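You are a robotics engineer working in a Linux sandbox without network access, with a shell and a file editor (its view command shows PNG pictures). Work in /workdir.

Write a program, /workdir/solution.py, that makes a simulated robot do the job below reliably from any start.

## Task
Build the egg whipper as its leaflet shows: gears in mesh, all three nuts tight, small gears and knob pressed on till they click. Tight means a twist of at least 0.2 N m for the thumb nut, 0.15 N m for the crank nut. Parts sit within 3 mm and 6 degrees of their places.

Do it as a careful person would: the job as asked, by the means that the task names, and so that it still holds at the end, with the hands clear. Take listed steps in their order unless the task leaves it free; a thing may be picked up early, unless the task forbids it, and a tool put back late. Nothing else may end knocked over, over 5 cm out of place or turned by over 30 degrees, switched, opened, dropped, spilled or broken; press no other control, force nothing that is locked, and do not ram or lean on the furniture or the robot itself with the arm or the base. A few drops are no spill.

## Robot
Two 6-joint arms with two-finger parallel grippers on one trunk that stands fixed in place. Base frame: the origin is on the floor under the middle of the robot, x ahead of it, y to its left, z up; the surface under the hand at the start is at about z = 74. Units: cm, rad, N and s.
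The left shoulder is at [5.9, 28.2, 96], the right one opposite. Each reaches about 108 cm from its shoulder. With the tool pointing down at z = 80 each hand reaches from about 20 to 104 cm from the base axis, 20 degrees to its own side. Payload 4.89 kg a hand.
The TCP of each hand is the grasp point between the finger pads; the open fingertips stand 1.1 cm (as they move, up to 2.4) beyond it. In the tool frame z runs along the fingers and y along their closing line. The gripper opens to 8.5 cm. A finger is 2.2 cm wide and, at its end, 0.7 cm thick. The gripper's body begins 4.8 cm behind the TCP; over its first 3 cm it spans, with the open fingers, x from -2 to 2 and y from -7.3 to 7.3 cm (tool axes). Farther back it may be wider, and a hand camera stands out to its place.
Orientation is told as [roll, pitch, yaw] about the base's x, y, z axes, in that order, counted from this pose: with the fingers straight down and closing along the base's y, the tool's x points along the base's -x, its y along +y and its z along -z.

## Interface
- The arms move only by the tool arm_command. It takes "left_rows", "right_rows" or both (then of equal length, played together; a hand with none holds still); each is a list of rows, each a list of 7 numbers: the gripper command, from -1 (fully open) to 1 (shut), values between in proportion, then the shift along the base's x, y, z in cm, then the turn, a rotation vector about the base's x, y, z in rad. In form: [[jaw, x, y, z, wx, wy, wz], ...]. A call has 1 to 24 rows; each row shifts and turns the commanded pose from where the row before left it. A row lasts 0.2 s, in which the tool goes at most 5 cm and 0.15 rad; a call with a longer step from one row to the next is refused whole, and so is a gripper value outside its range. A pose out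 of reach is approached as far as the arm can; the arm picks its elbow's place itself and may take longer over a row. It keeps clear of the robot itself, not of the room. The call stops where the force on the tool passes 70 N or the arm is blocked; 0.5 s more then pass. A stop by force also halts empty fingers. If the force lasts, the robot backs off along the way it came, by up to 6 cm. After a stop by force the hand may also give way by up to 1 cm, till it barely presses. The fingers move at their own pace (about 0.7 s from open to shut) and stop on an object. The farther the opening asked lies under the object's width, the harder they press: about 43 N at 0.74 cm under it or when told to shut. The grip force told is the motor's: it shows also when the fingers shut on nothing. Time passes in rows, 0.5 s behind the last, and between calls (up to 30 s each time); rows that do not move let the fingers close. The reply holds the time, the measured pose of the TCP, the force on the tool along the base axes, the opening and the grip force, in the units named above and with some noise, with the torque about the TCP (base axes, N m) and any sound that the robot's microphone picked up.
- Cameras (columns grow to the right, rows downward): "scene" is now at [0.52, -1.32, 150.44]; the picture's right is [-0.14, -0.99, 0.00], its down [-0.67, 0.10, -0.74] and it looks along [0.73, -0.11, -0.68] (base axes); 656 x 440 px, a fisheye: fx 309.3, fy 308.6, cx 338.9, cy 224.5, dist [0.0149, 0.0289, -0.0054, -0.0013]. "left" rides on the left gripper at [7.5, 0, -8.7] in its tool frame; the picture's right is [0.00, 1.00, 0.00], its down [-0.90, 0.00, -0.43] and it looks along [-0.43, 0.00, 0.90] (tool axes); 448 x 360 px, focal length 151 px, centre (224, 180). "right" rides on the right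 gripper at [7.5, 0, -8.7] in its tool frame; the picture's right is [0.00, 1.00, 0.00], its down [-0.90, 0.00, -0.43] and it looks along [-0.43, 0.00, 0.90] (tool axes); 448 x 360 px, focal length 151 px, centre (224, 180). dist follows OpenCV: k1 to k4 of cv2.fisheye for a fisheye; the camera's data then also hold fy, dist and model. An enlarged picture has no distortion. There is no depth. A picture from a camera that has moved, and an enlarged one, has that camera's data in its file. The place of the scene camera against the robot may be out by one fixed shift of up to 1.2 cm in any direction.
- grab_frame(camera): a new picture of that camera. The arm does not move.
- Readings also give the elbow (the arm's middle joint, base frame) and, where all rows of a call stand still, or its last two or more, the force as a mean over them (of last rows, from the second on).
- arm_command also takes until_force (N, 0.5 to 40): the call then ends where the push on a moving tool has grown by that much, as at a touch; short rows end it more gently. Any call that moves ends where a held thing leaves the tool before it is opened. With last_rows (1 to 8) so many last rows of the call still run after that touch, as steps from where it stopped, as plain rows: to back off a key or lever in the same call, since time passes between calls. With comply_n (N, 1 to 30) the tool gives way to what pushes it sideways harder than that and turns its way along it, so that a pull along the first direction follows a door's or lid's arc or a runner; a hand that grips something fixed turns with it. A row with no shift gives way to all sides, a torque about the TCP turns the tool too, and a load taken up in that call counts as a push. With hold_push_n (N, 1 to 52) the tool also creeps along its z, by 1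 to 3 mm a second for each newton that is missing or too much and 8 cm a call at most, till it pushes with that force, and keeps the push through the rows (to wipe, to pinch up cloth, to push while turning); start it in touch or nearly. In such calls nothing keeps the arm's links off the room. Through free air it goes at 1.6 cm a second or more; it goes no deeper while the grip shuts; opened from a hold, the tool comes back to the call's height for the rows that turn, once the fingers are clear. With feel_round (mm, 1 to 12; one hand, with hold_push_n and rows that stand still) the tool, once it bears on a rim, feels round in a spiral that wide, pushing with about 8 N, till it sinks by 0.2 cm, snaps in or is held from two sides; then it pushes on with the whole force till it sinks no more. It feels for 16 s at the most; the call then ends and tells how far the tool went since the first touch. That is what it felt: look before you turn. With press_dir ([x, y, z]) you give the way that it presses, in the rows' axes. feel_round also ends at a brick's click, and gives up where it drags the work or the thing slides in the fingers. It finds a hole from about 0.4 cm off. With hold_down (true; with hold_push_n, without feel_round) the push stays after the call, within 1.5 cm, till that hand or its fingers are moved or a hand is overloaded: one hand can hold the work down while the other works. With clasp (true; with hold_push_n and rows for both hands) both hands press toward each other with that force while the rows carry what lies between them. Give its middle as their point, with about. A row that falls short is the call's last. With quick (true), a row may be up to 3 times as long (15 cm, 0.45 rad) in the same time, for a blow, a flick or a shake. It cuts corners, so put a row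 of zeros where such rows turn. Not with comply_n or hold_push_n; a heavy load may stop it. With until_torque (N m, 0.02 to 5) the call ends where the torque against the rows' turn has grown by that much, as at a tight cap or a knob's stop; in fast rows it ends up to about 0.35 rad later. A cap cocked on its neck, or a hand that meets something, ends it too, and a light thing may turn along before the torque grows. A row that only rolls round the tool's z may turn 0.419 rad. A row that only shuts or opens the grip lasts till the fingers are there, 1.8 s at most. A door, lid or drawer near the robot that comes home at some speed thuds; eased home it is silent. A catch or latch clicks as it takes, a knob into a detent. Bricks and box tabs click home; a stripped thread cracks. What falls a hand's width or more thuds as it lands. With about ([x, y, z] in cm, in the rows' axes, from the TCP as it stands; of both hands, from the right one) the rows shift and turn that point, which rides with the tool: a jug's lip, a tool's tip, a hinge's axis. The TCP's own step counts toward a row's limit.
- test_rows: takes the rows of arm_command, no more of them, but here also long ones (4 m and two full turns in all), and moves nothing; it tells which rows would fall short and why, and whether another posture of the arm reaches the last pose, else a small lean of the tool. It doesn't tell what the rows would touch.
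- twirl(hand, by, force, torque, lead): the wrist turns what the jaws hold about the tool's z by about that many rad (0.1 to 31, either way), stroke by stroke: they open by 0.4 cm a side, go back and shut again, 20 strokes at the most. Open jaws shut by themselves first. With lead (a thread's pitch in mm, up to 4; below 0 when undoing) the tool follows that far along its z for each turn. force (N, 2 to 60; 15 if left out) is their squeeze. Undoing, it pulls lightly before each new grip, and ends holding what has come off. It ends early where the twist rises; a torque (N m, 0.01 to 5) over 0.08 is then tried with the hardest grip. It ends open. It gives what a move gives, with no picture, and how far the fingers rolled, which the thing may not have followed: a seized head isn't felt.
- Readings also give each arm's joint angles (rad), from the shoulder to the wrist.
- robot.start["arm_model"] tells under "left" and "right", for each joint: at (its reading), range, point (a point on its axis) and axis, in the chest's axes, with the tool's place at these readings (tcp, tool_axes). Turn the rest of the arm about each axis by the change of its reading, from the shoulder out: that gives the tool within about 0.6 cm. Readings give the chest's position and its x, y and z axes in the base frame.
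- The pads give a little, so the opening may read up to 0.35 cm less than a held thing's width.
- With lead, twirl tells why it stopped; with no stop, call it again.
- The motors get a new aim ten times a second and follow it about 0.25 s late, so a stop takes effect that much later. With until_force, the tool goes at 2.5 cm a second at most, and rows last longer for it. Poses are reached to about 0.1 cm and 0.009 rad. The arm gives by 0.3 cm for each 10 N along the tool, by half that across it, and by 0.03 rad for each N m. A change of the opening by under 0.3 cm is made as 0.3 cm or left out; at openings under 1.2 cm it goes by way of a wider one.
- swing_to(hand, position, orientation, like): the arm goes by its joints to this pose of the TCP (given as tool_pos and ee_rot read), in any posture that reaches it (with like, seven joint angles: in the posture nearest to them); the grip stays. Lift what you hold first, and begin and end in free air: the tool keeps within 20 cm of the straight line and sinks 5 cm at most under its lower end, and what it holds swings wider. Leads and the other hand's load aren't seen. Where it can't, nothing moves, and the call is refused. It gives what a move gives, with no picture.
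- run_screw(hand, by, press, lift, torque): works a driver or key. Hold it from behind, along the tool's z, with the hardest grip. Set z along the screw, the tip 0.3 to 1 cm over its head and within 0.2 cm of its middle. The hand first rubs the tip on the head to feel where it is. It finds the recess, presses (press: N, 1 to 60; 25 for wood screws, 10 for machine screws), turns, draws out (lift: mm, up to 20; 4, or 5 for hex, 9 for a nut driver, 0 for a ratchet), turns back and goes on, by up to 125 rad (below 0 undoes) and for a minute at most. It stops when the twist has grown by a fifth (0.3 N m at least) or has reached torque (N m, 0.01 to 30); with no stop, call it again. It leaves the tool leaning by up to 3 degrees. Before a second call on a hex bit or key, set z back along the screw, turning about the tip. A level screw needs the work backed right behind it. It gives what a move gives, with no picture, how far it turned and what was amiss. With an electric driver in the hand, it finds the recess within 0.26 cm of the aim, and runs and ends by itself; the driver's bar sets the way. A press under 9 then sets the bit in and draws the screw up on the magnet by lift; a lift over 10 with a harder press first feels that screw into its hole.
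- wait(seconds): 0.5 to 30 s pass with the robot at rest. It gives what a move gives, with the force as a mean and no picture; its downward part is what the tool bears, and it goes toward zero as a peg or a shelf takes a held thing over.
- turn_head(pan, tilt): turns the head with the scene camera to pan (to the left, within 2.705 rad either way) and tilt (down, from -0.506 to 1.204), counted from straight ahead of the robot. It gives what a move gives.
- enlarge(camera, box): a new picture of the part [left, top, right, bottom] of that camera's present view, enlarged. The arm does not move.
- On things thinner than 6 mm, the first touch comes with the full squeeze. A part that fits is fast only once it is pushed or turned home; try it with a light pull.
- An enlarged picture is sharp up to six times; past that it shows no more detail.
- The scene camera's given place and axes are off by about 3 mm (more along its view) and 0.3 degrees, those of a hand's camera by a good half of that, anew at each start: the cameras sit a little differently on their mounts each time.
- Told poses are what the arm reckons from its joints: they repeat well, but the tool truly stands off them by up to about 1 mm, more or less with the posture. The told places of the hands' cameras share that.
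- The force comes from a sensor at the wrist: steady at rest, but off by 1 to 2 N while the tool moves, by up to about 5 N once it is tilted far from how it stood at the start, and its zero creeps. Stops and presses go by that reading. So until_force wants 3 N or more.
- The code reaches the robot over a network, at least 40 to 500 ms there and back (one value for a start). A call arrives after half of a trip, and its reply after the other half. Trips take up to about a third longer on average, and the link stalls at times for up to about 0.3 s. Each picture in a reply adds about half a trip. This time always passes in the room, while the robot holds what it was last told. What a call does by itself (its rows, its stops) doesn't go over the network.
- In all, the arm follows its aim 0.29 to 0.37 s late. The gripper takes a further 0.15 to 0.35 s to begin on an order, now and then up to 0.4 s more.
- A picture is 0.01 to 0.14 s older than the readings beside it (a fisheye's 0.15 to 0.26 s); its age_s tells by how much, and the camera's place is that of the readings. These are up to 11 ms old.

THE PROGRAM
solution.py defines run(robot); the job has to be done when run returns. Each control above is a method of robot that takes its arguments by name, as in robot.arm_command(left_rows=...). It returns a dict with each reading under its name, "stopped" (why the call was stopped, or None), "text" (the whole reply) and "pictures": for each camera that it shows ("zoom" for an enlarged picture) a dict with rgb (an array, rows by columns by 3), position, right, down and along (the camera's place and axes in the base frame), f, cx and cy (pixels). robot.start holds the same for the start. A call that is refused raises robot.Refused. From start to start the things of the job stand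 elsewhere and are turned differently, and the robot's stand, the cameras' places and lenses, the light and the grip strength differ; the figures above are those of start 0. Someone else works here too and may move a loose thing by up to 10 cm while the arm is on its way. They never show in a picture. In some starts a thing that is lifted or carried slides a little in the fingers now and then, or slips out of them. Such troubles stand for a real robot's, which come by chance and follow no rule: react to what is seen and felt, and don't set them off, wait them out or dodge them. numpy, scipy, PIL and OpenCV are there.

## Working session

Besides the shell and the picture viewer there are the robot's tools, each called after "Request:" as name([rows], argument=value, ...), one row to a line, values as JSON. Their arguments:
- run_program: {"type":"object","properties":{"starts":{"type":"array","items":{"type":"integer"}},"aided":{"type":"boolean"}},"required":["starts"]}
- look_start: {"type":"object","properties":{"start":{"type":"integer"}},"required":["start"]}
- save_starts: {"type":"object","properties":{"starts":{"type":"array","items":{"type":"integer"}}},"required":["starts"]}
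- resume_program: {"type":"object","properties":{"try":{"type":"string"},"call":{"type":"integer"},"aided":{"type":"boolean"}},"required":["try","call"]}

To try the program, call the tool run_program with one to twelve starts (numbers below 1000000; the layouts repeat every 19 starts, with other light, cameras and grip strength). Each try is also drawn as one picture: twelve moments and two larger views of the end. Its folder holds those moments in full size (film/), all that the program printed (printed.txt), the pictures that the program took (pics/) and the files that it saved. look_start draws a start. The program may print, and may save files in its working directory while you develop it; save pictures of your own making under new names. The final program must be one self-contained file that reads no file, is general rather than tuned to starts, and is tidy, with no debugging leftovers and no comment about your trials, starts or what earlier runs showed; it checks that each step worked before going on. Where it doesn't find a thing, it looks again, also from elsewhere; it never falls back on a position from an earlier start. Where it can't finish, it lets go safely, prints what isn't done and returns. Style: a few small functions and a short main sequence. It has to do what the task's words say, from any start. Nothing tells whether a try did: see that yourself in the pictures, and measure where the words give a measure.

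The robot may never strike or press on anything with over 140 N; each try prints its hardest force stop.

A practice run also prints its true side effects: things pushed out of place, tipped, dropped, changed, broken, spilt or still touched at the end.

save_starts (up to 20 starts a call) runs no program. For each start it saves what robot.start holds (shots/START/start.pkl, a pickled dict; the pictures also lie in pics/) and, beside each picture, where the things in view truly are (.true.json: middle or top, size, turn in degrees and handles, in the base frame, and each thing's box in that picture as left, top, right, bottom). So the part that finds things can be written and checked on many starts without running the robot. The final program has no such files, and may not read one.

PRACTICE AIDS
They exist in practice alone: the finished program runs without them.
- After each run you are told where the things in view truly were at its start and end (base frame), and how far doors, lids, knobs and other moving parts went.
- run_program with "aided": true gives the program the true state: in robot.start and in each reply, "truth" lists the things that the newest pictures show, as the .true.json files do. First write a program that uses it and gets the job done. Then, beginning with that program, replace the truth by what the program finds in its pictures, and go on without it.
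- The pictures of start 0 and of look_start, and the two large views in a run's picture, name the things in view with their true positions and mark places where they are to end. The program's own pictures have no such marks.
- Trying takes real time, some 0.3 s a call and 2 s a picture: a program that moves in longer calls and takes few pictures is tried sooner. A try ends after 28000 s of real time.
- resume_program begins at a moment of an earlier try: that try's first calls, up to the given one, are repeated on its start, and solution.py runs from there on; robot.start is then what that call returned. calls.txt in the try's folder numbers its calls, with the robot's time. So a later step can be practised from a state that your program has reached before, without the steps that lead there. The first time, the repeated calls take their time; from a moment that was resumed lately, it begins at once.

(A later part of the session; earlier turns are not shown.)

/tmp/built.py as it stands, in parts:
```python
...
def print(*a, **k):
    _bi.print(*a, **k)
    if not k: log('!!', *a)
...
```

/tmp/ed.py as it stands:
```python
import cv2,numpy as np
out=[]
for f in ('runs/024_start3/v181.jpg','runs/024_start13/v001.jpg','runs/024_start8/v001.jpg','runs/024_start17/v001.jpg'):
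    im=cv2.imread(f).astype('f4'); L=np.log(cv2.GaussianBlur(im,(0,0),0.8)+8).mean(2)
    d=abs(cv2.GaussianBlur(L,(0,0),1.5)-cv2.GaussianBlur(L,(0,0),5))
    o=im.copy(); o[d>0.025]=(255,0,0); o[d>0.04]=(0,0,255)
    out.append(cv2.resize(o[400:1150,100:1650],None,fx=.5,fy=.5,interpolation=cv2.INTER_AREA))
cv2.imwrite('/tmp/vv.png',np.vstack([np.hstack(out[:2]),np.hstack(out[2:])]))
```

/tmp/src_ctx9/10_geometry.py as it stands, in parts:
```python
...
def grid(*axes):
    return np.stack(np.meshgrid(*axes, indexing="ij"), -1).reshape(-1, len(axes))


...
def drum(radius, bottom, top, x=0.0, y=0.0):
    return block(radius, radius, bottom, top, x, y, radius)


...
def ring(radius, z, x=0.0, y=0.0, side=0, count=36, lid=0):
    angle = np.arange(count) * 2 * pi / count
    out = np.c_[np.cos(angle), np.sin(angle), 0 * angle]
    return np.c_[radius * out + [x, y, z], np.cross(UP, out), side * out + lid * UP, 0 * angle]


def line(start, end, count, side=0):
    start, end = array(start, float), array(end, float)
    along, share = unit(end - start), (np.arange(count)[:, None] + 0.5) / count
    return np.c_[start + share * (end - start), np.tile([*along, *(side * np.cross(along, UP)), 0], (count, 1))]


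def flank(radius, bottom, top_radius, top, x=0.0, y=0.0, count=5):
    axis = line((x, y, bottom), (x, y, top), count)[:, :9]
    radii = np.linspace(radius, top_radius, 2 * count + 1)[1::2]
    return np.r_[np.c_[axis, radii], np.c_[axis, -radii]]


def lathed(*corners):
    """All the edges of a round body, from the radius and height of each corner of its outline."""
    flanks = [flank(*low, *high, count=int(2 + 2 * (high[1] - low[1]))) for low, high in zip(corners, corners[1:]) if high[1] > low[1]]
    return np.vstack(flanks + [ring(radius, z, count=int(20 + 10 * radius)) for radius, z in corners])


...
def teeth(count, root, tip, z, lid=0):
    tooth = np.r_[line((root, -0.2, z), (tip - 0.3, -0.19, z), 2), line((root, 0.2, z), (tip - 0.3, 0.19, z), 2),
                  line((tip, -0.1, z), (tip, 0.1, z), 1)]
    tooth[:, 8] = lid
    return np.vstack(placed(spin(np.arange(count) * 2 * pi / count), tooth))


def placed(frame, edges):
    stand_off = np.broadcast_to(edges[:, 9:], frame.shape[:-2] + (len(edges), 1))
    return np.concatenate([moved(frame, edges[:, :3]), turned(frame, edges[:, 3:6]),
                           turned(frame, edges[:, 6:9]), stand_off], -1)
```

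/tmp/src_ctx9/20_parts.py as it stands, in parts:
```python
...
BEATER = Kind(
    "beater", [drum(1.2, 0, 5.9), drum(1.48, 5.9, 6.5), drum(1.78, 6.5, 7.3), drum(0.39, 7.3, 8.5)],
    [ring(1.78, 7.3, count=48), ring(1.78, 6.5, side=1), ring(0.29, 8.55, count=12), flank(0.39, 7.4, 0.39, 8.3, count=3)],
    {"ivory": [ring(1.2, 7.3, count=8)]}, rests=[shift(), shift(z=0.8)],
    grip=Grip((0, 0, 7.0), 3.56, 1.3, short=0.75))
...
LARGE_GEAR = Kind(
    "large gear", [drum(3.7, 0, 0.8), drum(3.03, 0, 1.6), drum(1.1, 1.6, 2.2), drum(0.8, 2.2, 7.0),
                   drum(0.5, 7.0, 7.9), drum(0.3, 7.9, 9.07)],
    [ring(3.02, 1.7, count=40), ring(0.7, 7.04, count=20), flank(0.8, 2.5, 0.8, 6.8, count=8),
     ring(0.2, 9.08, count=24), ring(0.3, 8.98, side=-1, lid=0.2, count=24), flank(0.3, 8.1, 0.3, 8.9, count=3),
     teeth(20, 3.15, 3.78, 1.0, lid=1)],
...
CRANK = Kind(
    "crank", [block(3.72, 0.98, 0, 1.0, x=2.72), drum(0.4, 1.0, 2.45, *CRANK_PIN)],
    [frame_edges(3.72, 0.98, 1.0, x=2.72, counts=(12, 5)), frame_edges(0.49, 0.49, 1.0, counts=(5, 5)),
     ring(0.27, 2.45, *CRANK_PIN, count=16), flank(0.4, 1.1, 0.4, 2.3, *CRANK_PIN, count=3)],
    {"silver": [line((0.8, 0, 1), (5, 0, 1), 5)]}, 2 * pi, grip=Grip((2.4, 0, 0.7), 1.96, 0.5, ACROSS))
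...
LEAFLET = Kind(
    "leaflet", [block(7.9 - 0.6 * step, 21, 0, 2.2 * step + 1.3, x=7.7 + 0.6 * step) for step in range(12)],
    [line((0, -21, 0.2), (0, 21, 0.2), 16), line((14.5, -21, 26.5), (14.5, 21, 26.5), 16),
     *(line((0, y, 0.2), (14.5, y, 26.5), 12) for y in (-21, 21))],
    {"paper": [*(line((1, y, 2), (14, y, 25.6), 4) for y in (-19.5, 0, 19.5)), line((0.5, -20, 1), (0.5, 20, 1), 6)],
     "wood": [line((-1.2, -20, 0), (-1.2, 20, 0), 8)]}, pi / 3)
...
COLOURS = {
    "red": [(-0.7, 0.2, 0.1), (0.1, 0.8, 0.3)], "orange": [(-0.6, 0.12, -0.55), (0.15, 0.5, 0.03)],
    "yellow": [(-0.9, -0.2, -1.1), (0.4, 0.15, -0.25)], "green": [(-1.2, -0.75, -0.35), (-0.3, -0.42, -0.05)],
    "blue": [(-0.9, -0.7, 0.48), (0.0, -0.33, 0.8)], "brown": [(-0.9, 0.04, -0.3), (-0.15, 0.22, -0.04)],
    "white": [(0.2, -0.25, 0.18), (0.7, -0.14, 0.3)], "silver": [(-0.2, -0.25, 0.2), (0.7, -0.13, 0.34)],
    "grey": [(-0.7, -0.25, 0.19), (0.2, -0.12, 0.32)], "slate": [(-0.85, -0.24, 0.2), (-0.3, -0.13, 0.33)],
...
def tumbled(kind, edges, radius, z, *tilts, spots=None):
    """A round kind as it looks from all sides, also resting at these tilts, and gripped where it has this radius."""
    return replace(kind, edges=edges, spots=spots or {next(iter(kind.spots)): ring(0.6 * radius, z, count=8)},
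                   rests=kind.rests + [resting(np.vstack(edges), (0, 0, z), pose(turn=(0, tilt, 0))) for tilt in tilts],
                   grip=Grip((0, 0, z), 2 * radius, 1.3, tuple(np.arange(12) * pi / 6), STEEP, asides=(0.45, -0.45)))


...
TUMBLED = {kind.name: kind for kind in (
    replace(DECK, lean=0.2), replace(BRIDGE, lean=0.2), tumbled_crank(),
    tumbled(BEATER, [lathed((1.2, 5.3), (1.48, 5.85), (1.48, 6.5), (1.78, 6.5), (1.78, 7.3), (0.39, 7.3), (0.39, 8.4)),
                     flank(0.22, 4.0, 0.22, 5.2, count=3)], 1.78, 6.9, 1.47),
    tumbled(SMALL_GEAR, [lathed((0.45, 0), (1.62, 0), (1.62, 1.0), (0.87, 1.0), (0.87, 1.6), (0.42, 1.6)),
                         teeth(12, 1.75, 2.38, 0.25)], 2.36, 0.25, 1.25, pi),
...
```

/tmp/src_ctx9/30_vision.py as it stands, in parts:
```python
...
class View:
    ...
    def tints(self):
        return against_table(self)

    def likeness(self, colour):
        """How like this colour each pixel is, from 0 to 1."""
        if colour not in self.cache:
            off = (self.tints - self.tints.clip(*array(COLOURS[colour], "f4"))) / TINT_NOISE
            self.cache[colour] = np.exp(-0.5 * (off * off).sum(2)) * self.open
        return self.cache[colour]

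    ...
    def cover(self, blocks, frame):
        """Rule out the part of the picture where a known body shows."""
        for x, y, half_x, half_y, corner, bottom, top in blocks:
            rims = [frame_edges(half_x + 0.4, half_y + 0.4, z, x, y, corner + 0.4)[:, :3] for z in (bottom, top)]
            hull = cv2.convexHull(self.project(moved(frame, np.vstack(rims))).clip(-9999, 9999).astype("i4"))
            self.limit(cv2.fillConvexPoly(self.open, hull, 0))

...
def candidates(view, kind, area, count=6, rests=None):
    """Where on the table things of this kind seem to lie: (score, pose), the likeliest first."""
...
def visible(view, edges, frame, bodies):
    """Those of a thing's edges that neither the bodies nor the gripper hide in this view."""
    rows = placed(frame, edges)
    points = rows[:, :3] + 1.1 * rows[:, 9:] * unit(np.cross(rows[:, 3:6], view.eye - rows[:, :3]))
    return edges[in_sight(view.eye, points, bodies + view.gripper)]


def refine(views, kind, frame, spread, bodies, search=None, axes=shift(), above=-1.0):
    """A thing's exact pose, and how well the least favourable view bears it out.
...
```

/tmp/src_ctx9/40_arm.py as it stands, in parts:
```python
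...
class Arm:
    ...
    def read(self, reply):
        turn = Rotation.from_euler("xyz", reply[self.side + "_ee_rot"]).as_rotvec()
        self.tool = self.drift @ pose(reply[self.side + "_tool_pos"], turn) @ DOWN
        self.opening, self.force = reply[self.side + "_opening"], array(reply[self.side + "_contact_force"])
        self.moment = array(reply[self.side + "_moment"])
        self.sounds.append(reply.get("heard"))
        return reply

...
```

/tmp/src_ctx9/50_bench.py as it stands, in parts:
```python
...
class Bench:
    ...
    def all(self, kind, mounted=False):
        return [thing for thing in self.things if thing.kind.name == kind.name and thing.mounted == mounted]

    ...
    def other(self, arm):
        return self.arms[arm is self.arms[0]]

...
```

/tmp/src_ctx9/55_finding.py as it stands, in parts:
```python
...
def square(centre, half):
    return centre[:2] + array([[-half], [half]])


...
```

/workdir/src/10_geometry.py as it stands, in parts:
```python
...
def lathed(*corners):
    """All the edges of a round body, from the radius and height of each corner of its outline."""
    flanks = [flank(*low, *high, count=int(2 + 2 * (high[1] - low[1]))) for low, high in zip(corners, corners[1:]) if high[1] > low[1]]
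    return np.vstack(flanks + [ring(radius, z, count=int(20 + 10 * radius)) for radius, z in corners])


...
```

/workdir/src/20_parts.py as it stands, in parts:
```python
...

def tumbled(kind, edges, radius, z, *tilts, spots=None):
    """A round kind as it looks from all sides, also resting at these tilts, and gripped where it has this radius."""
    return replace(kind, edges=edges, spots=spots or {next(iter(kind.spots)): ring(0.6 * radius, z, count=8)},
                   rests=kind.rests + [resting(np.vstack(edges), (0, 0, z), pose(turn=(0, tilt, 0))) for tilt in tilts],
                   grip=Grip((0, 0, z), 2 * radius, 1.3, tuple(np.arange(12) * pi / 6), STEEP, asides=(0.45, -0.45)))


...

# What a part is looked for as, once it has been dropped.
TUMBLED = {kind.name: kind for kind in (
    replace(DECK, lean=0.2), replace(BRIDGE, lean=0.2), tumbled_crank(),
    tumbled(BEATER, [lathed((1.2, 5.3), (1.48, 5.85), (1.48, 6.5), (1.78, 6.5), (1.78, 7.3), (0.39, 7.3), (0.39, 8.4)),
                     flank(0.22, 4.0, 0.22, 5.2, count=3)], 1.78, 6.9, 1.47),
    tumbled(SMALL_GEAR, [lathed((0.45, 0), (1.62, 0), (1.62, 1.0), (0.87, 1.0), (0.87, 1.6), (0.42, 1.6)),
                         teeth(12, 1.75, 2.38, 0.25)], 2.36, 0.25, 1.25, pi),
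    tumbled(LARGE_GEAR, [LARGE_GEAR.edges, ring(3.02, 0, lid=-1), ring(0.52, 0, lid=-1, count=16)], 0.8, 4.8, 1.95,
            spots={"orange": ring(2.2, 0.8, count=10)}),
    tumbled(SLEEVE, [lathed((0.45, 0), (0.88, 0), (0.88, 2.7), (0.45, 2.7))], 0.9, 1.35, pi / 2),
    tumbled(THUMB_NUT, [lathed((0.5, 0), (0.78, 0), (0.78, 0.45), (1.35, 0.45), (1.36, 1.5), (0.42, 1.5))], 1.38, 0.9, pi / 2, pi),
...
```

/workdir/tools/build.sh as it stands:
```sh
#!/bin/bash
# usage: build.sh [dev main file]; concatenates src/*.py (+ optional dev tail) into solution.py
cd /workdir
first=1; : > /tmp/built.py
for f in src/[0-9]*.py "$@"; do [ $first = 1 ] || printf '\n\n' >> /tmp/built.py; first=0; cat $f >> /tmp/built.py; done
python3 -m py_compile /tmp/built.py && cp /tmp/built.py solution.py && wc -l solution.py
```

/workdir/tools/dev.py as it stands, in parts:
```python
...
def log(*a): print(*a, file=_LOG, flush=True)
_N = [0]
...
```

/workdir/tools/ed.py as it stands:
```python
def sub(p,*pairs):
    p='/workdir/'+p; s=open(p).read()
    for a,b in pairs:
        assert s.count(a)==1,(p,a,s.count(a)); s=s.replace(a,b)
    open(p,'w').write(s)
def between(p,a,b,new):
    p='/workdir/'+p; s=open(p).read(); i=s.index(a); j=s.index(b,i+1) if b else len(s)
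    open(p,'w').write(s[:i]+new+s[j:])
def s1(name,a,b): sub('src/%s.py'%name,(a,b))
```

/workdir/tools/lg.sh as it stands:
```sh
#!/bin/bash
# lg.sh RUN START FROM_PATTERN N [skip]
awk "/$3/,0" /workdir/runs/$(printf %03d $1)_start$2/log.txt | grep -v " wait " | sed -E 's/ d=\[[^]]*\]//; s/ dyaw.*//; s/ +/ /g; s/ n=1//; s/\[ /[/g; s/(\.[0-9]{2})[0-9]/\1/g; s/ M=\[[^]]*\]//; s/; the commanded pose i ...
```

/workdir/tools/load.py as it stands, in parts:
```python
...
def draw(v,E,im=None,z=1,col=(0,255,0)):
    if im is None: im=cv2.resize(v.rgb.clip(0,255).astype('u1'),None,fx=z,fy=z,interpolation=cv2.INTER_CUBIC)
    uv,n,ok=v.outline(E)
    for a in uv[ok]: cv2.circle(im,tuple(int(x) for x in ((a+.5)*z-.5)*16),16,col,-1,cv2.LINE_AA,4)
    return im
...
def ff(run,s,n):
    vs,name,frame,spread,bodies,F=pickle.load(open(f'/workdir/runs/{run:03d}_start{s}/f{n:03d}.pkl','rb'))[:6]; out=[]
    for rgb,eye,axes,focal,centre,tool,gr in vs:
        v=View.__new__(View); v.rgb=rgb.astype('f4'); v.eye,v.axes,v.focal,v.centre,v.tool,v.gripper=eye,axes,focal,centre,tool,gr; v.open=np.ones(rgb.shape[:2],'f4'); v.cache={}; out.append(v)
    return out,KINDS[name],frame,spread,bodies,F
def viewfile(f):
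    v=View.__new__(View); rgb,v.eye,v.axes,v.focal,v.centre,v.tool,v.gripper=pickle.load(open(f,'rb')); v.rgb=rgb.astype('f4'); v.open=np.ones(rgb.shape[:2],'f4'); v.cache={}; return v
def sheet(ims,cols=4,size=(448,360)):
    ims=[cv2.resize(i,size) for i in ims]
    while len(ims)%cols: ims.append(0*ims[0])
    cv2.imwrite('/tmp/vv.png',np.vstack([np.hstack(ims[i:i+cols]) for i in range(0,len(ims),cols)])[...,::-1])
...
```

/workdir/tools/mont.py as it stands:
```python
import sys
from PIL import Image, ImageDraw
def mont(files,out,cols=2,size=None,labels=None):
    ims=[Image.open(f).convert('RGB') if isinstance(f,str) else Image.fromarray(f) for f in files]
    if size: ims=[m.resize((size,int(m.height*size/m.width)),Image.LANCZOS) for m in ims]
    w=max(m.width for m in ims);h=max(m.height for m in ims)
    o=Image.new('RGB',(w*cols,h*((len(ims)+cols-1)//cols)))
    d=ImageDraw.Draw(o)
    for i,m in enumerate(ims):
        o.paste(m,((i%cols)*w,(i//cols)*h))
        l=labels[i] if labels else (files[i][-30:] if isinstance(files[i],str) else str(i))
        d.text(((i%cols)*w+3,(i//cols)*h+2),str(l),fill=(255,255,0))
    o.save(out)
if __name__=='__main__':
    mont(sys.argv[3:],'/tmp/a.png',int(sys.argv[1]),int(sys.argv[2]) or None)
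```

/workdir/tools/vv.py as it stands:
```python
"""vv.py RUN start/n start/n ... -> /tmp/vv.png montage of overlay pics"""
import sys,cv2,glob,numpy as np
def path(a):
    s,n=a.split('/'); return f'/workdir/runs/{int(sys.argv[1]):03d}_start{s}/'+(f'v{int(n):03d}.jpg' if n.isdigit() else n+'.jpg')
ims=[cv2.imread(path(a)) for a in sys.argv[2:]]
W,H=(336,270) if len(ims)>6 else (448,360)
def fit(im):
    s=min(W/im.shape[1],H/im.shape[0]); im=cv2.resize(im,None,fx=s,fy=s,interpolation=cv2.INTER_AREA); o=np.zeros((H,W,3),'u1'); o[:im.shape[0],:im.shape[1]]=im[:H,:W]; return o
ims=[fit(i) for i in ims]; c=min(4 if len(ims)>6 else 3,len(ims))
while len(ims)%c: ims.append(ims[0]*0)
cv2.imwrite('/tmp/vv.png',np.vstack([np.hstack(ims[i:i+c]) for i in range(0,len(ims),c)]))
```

```bash
cd /workdir && tools/lg.sh 26 58 "DROP 6" 70 | grep -B12 "INSPECT.*80.8" | cut -c1-90; tools/lg.sh 26 56 "DROP 3" 60 | grep -B8 -m1 INSPECT| cut -c1-90;  tools/lg.sh 26 60 "DROP 3" 60 | grep -B8 -m1 INSPECT| cut -c1-90; tools/lg.sh 26 62 "DROP 3" 60 | grep -B13 -m1 INSPECT| cut -c1-90
```

```text
 v1229 large gear 0.36 at [78.70 -7.38 77.89] tilt=[0.80 -0.46]
 v1230 large gear 0.22 at [79.23 -7.62 77.88] tilt=[-0.79 0.48]
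 v1231 large gear 0.20 at [81.04 -6.07 74.00] tilt=[0. 0.]
 v1232 large gear 0.38 at [78.51 -7.62 77.88] tilt=[0.84 -0.38 ]
 v1233 large gear 0.32 at [80.05 -8.06 77.87] tilt=[-0.86 0.34]
 v1234 large gear 0.27 at [82.55 -6.61 73.99] tilt=[-0. 0.]
 v1235 large gear 0.11 at [78.56 -19.55 77.88] tilt=[-0.39 0.84]
 v1236 large gear 0.44 at [78.25 -18.72 77.88] tilt=[0.23 -0.89]
 v1237 large gear 0.23 at [78.20 -18.74 77.87] tilt=[-0.15 0.91]
 v1238 large gear 0.19 at [78.11 -16.71 77.88] tilt=[0.02 -0.92]
 v1239 large gear 0.16 at [80.90 -6.17 73.98] tilt=[-0. -0.]
 v1240 large gear 0.22 at [80.06 -8.38 73.97] tilt=[0. -0.00]
 INSPECT large gear False [80.87 -5.87 77.88] tilt 112 TRUE [([82.8, -9.1, 76.2], 115)]
 v215 crank 0.50 at [83.74 -0.29 74.56] tilt=[0.92 -0.02]
 v216 crank 0.54 at [83.78 -0.31 74.57] tilt=[0.92 -0.01]
 v217 crank n=2 0.53 at [84.02 6.98 74.09] tilt=[0.87 0.00]
 v218 crank 0.50 at [84.03 6.97 74.09] tilt=[0.87 0.00]
 v219 crank 1.00 at [84.02 6.98 74.09 ] tilt=[0.87 0.00]
 v220 crank n=2 0.46 at [84.09 0.38 73.95] tilt=[0.87 -0.05]
 v221 crank 0.50 at [84.09 0.38 73.95] tilt=[0.87 -0.05]
 v222 crank 0.59 at [84.08 0.37 73.95] tilt=[0.87 -0.05]
 INSPECT crank True [85.32 0.26 73.97] tilt 105 TRUE [([81.1, 0.0, 75.0], 90)]
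 v439 crank 0.84 at [84.32 27.95 75.16] tilt=[-0.99 -0.12]
 v440 crank 0.40 at [84.32 27.96 75.16] tilt=[-0.99 -0.12]
 v441 crank n=2 0.28 at [84.80 24.02 75.28] tilt=[-0.99 -0.12]
 v442 crank 0.77 at [84.80 24.02 75.28] tilt=[-0.99 -0.12]
 v443 crank 0.28 at [84.81 24.03 75.28] tilt=[-0.99 -0.12]
 v444 crank n=2 0.31 at [83.85 23.63 75.28] tilt=[0.99 0.12]
 v445 crank 0.65 at [83.85 23.63 75.28] tilt=[0.99 0.12]
 v446 crank 0.31 at [83.85 23.63 75.28] tilt=[0.99 0.12]
 INSPECT crank True [83.42 27.27 75.04] tilt 90 TRUE [([85.0, 25.0, 75.2], 90)]
 v445 crank 0.33 at [65.82 -14.83 75.25] tilt=[0.21 -0.06]
 v446 crank n=2 0.83 at [71.47 -16.53 74.92] tilt=[0.01 0.00]
 v447 crank 1.00 at [71.50 -16.53 74.92] tilt=[0.01 0.00]
 v448 crank 0.83 at [71.47 -16.53 74.91] tilt=[0.01 0.00]
 v449 crank n=2 0.27 at [66.98 -13.16 75.07] tilt=[-0.28 -0.95]
 v450 crank 0.53 at [66.98 -13.16 75.07] tilt=[-0.28 -0.95]
 v451 crank 0.28 at [66.97 -13.15 75.06] tilt=[-0.28 -0.95]
 v452 crank n=2 0.60 at [65.79 -14.86 73.91] tilt=[-0.00 -0.00]
 v453 crank 0.57 at [65.79 -14.86 73.92 ] tilt=[-0.00 -0.00]
 v454 crank 0.69 at [65.78 -14.86 73.91] tilt=[-0.00 -0.00]
 v455 crank n=2 0.69 at [66.29 -14.98 75.01] tilt=[0.00 0.00]
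 v456 crank 0.75 at [66.29 -14.99 75.01] tilt=[0.00 0.00]
 v457 crank 0.68 at [66.29 -14.98 75.02] tilt=[0.00 0.00]
 INSPECT crank True [71.47 -16.53 74.92] tilt 179 TRUE [([69.0, -15.9, 75.2], 0)]
```

```bash
cd /workdir && python3 tools/vv.py 26 58/1229 58/1232 58/1231 56/215 56/219 56/222 60/439 60/440 60/443 62/447 62/448 62/457
```

```text
(no output)
```

View /tmp/vv.png

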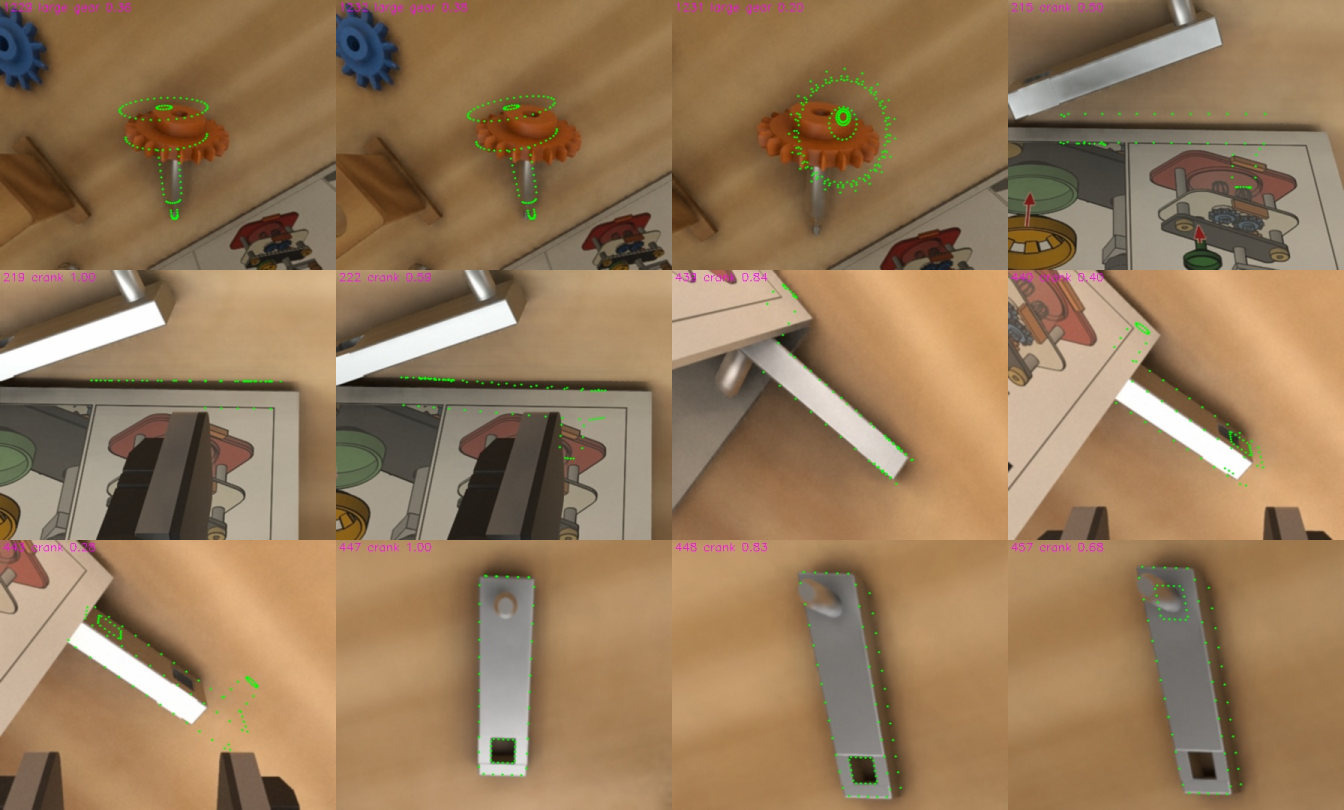

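```bash
cd /workdir && cat > /tmp/e.py <<'E'
exec(open('/workdir/tools/ed.py').read())
s1('20_parts','''def tumbled(kind, edges, radius, z, *tilts, spots=None):
    """A round kind as it looks from all sides, also resting at these tilts, and gripped where it has this radius."""
    return replace(kind, edges=edges, spots=spots or {next(iter(kind.spots)): ring(0.6 * radius, z, count=8)},
''','''def tumbled(kind, edges, radius, z, *tilts, spots=None, blocks=None):
    """A round kind as it looks from all sides, also resting at these tilts, and gripped where it has this radius."""
    return replace(kind, edges=edges, blocks=blocks or kind.blocks,
                   spots=spots or {next(iter(kind.spots)): ring(0.6 * radius, z, count=8)},
''')
s1('20_parts','''    tumbled(BEATER, [lathed((1.2, 5.3), (1.48, 5.85), (1.48, 6.5), (1.78, 6.5), (1.78, 7.3), (0.39, 7.3), (0.39, 8.4)),
                     flank(0.22, 4.0, 0.22, 5.2, count=3)], 1.78, 6.9, 1.47),
''','''    tumbled(BEATER, [lathed((1.25, 5.3), (1.48, 5.85), (1.48, 6.5), (1.78, 6.5), (1.78, 7.3), (0.39, 7.3), (0.39, 8.4)),
                     *(flank(*low, *high, count=8) for low, high in itertools.pairwise(WHISK))], 1.78, 6.9, 1.483,
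            blocks=[drum(0.2, 0, 5.3), drum(0.9, 0.7, 2.8), drum(1.25, 5.3, 5.9), *BEATER.blocks[1:]]),
''')
s1('20_parts','''    tumbled(LARGE_GEAR, [LARGE_GEAR.edges, ring(3.02, 0, lid=-1), ring(0.52, 0, lid=-1, count=16)], 0.8, 4.8, 1.95,
            spots={"orange": ring(2.2, 0.8, count=10)}),
''','''    tumbled(LARGE_GEAR, [LARGE_GEAR.edges, lathed((0.52, 0), (1.45, 0), (1.45, 0.8)), teeth(20, 3.15, 3.78, 1.45, lid=-1)],
            0.8, 4.8, 2.0, spots={"orange": ring(2.2, 1.2, count=10)},
            blocks=[drum(1.45, 0, 0.8), drum(3.03, 0.8, 1.6), *LARGE_GEAR.blocks[2:]]),
''')
s1('20_parts','''# What a part is looked for as''','''WHISK = [(0.45, 0.05), (1.05, 0.65), (1.27, 1.75), (0.95, 2.9), (0.24, 3.9), (0.22, 5.2)]
# What a part is looked for as''')
s1('10_geometry','for low, high in zip(corners, corners[1:]) if','for low, high in itertools.pairwise(corners) if')
E
python3 /tmp/e.py; cat > /tmp/b1.py <<'E'
exec(open('/workdir/tools/load.py').read())
ims=[]
for name,s,n,c in (('beater',61,34,(79.8,-19.8)),('beater',57,39,(73.4,-42.1)),('large gear',58,1229,(82.8,-9.1))):
    K=TUMBLED[name]; vs,k,fr,sp,b,F=ff(26,s,n); v=vs[0]
    t=time.time(); C=candidates(v,K,square(array(c),6),3,K.rests[-1:]); print([ (round(float(a),2),g[:3,3]) for a,g in C],time.time()-t)
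    G,sup=refine([v],K,C[0][1],(.6,.6,.1,.01,.01,.24),[])
    print(s,n,sup,G[:3,3],G[:3,2], G[:3,3]+K.height/2*G[:3,2])
    ims.append(draw(v,placed(G,visible(v,K.edges,G,[(K.blocks,G)])),z=2))
sheet(ims,3,(600,482))
E
OMP_NUM_THREADS=1 python3 /tmp/b1.py
```

```text
[(0.34, array([ 82.734, -24.451,  75.203])), (0.32, array([ 75.391, -11.804,  75.203]))] 0.3429372310638428
61 34 0.6652173913043479 [ 82.005 -23.665  75.206] [-0.457  0.886  0.079] [ 80.062 -19.9    75.541]
[(0.26, array([ 69.202, -35.039,  75.203])), (0.25, array([ 68.087, -43.238,  75.203])), (0.23, array([ 71.857, -34.952,  75.203]))] 0.18592381477355957
57 39 0.5132275132275133 [ 69.073 -35.078  75.192] [ 0.241 -0.967  0.086] [ 70.099 -39.185  75.559]
[(0.4, array([ 77.786, -18.865,  78.041])), (0.27, array([ 79.693, -18.365,  78.041])), (0.25, array([ 76.712, -19.262,  78.041]))] 0.5225973129272461
58 1229 0.36771300448430494 [ 77.814 -18.855  78.038] [-0.241  0.877 -0.416] [ 76.72  -14.878  76.154]
```

View /tmp/vv.png

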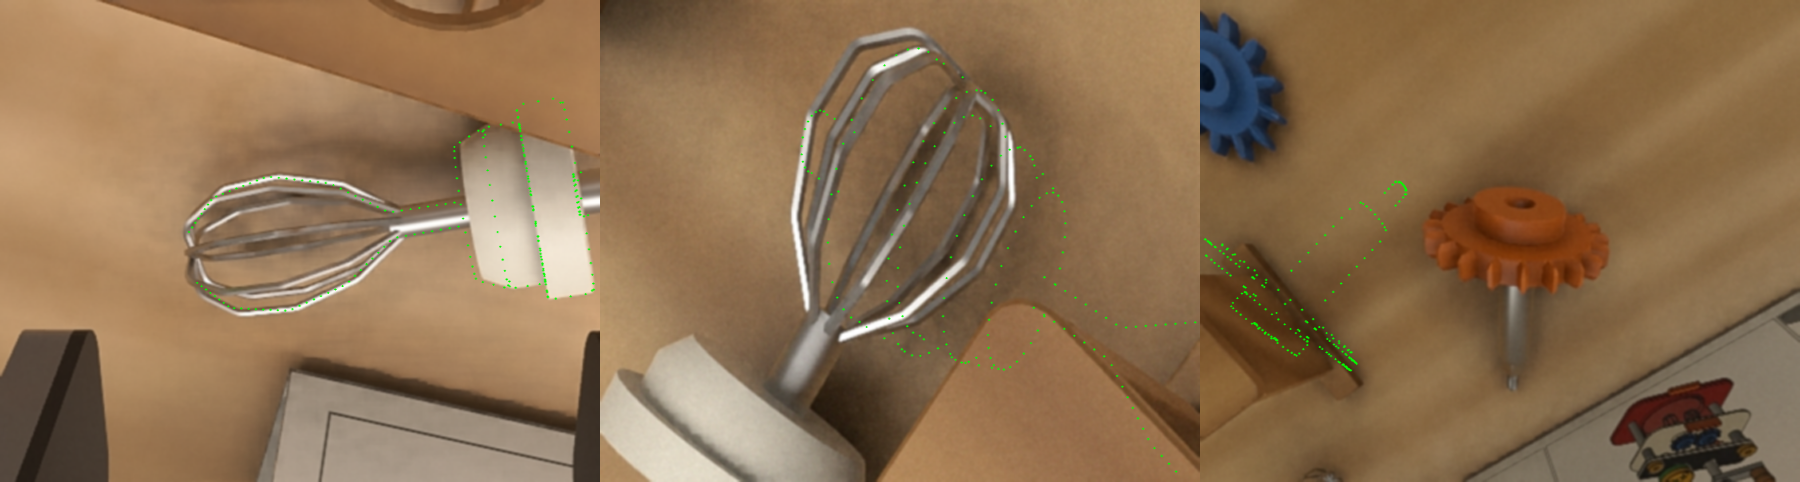

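```bash
cd /workdir && cat > /tmp/b2.py <<'E'
exec(open('/workdir/tools/load.py').read())
ims=[]
for col,s,n,pts in (('ivory',61,34,[(370,150),(410,180),(380,195)]),('ivory',57,39,[(80,300),(60,320),(110,330)]),('orange',58,1229,[(240,165),(200,185),(240,195),(270,180),(30,230)])):
    vs,k,fr,sp,b,F=ff(26,s,n); v=vs[0]
    print(col,COLOURS[col]); print(array([v.tints[y,x] for x,y in pts]), [v.rgb[y,x] for x,y in pts][:2], np.median(v.rgb.reshape(-1,3),0))
    ims.append(np.dstack([v.likeness(col)*255]*3).astype('u1'))
sheet(ims,3,(300,240))
E
OMP_NUM_THREADS=1 python3 /tmp/b2.py
```

```text
ivory [(-0.3, -0.25, 0.16), (0.7, -0.12, 0.3)]
[[ 0.446 -0.181  0.217]
 [ 0.619 -0.201  0.244]
 [ 0.594 -0.197  0.23 ]] [array([204., 189., 169.], dtype=float32), array([239., 227., 210.], dtype=float32)] [165. 133.  95.]
ivory [(-0.3, -0.25, 0.16), (0.7, -0.12, 0.3)]
[[ 0.596 -0.177  0.218]
 [-0.055 -0.157  0.187]
 [ 0.608 -0.185  0.225]] [array([213., 202., 183.], dtype=float32), array([111., 103.,  90.], dtype=float32)] [145. 111.  77.]
orange [(-0.6, 0.12, -0.55), (0.15, 0.5, 0.03)]
[[-0.202  0.381 -0.347]
 [-0.484  0.431 -0.625]
 [-0.465  0.447 -0.799]
 [-0.671  0.477 -0.705]
 [-0.482  0.175 -0.282]] [array([146.,  73.,  30.], dtype=float32), array([122.,  57.,  15.], dtype=float32)] [133. 102.  64.]
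```

View /tmp/vv.png

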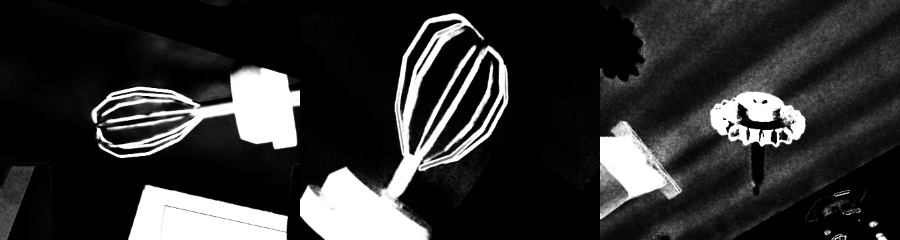

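```bash
cd /workdir && cat > /tmp/e.py <<'E'
exec(open('/workdir/tools/ed.py').read())
s1('20_parts','''1.78, 6.9, 1.483,
''','''1.78, 6.9, 1.483,
            spots={"ivory": np.r_[ring(1.1, 6.9, count=4), ring(0.9, 5.8, count=4), line((0, 0, 4), (0, 0, 8.2), 4)],
                   "wood": grid([0], (-1.1, 1.1), (4.0, 4.6))},
''')
s1('20_parts','''spots={"orange": ring(2.2, 1.2, count=10)},''','''spots={"rust": ring(2.2, 1.2, count=10)},''')
s1('20_parts','''    "bare": [''','''    "rust": [(-0.8, 0.25, -0.9), (0.15, 0.55, -0.1)], "bare": [''')
s1('55_finding','''    for twin in bench.all(kind) + bench.all(kind, mounted=True):
        if twin is not thing:
            wide.cover(kind.blocks, twin.pose)
''','''    for other in bench.all(kind) + bench.all(kind, mounted=True) + bench.all(LEAFLET) * (kind.name in bench.dropped):
        if other is not thing:
            wide.cover(other.kind.blocks, other.pose)
''')
E
python3 /tmp/e.py; grep -n "def __post_init__" -A4 src/20_parts.py; cat > tools/drop4.py <<'E'
_DROPS = [BEATER, LARGE_GEAR, BEATER, CRANK, BEATER]
_candidates = candidates
def candidates(view, kind, area, count=6, rests=None):
    out = _candidates(view, kind, area, count, rests)
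    if kind.name in TUMBLED and kind is TUMBLED[kind.name] and not hasattr(view, 'saved'):
        view.saved = 1; _N[0] += 1; log('  w%03d wide' % _N[0], kind.name, area.ravel())
        _pk.dump((view.rgb.clip(0,255).astype('u1'), view.eye, view.axes, view.focal, view.centre, view.tool, view.gripper), open('w%03d.pkl' % _N[0], 'wb'))
    return out
E
tools/build.sh tools/dev.py tools/drop3.py tools/drop4.py; OMP_NUM_THREADS=1 python3 /tmp/b1.py
```

```text
33:    def __post_init__(self):
34-        self.edges = np.vstack(self.edges)
35-        self.spots = {colour: np.vstack(rows)[:, :3] for colour, rows in self.spots.items()}
36-        self.height = max(b[6] for b in self.blocks)
37-        self.radius = max(np.hypot(abs(b[0]) + b[2] - b[4], abs(b[1]) + b[3] - b[4]) + b[4] for b in self.blocks)
1850 solution.py
[(0.56, array([ 81.964, -23.682,  75.203])), (0.27, array([ 80.984, -23.839,  75.203])), (0.26, array([ 83.338, -23.036,  75.203]))] 0.3269844055175781
61 34 0.6943231441048034 [ 81.936 -23.7    75.226] [-0.455  0.887  0.08 ] [ 80.002 -19.931  75.566]
[(0.19, array([ 68.432, -36.213,  75.203])), (0.19, array([ 69.942, -35.29 ,  75.203])), (0.17, array([ 69.743, -36.043,  75.203]))] 0.1861889362335205
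57 39 0.47593582887700536 [ 68.839 -36.382  75.2  ] [ 0.262 -0.961  0.086] [ 69.953 -40.467  75.568]
[(0.3, array([80.572, -6.651, 78.041])), (0.26, array([78.197, -7.53 , 78.041])), (0.25, array([80.332, -5.041, 78.041]))] 0.4219703674316406
58 1229 0.3902439024390244 [79.594 -6.619 78.03 ] [ 0.712 -0.563 -0.42 ] [82.825 -9.17  76.127]
```

View /tmp/vv.png

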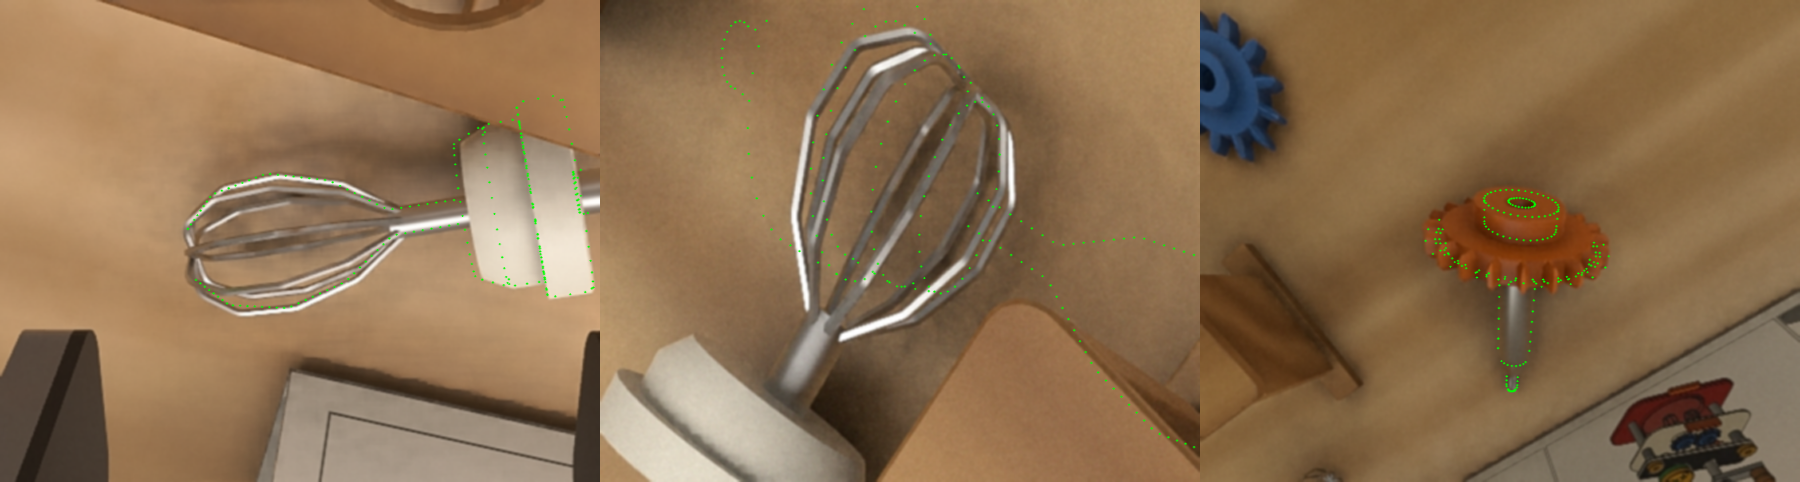

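```bash
cd /workdir && cat > /tmp/e.py <<'E'
exec(open('/workdir/tools/ed.py').read())
s1('20_parts','''    tumbled(LARGE_GEAR, [LARGE_GEAR.edges, lathed((0.52, 0), (1.45, 0), (1.45, 0.8)), teeth(20, 3.15, 3.78, 1.45, lid=-1)],
            0.8, 4.8, 2.0, spots={"rust": ring(2.2, 1.2, count=10)},
            blocks=[drum(1.45, 0, 0.8), drum(3.03, 0.8, 1.6), *LARGE_GEAR.blocks[2:]]),
''','''    tumbled(LARGE_GEAR, [LARGE_GEAR.edges, lathed((0.52, 0), (1.7, 0), (1.7, 0.8))], 0.8, 4.8, 2.0,
            spots={"rust": ring(2.2, 1.2, count=10)}, blocks=[drum(1.7, 0, 0.8), drum(3.6, 0.8, 1.0), drum(3.03, 0.8, 1.6), *LARGE_GEAR.blocks[2:]]),
''')
E
python3 /tmp/e.py; tools/build.sh tools/dev.py tools/drop3.py tools/drop4.py; OMP_NUM_THREADS=1 python3 /tmp/b1.py | tail -2
```

```text
1849 solution.py
[(0.37, array([79.636, -6.658, 78.01 ])), (0.29, array([78.181, -7.441, 78.01 ])), (0.27, array([82.093, -7.816, 78.01 ]))] 0.47170066833496094
58 1229 0.5850340136054422 [79.607 -6.67  78.012] [ 0.723 -0.55  -0.419] [82.885 -9.164 76.113]
```

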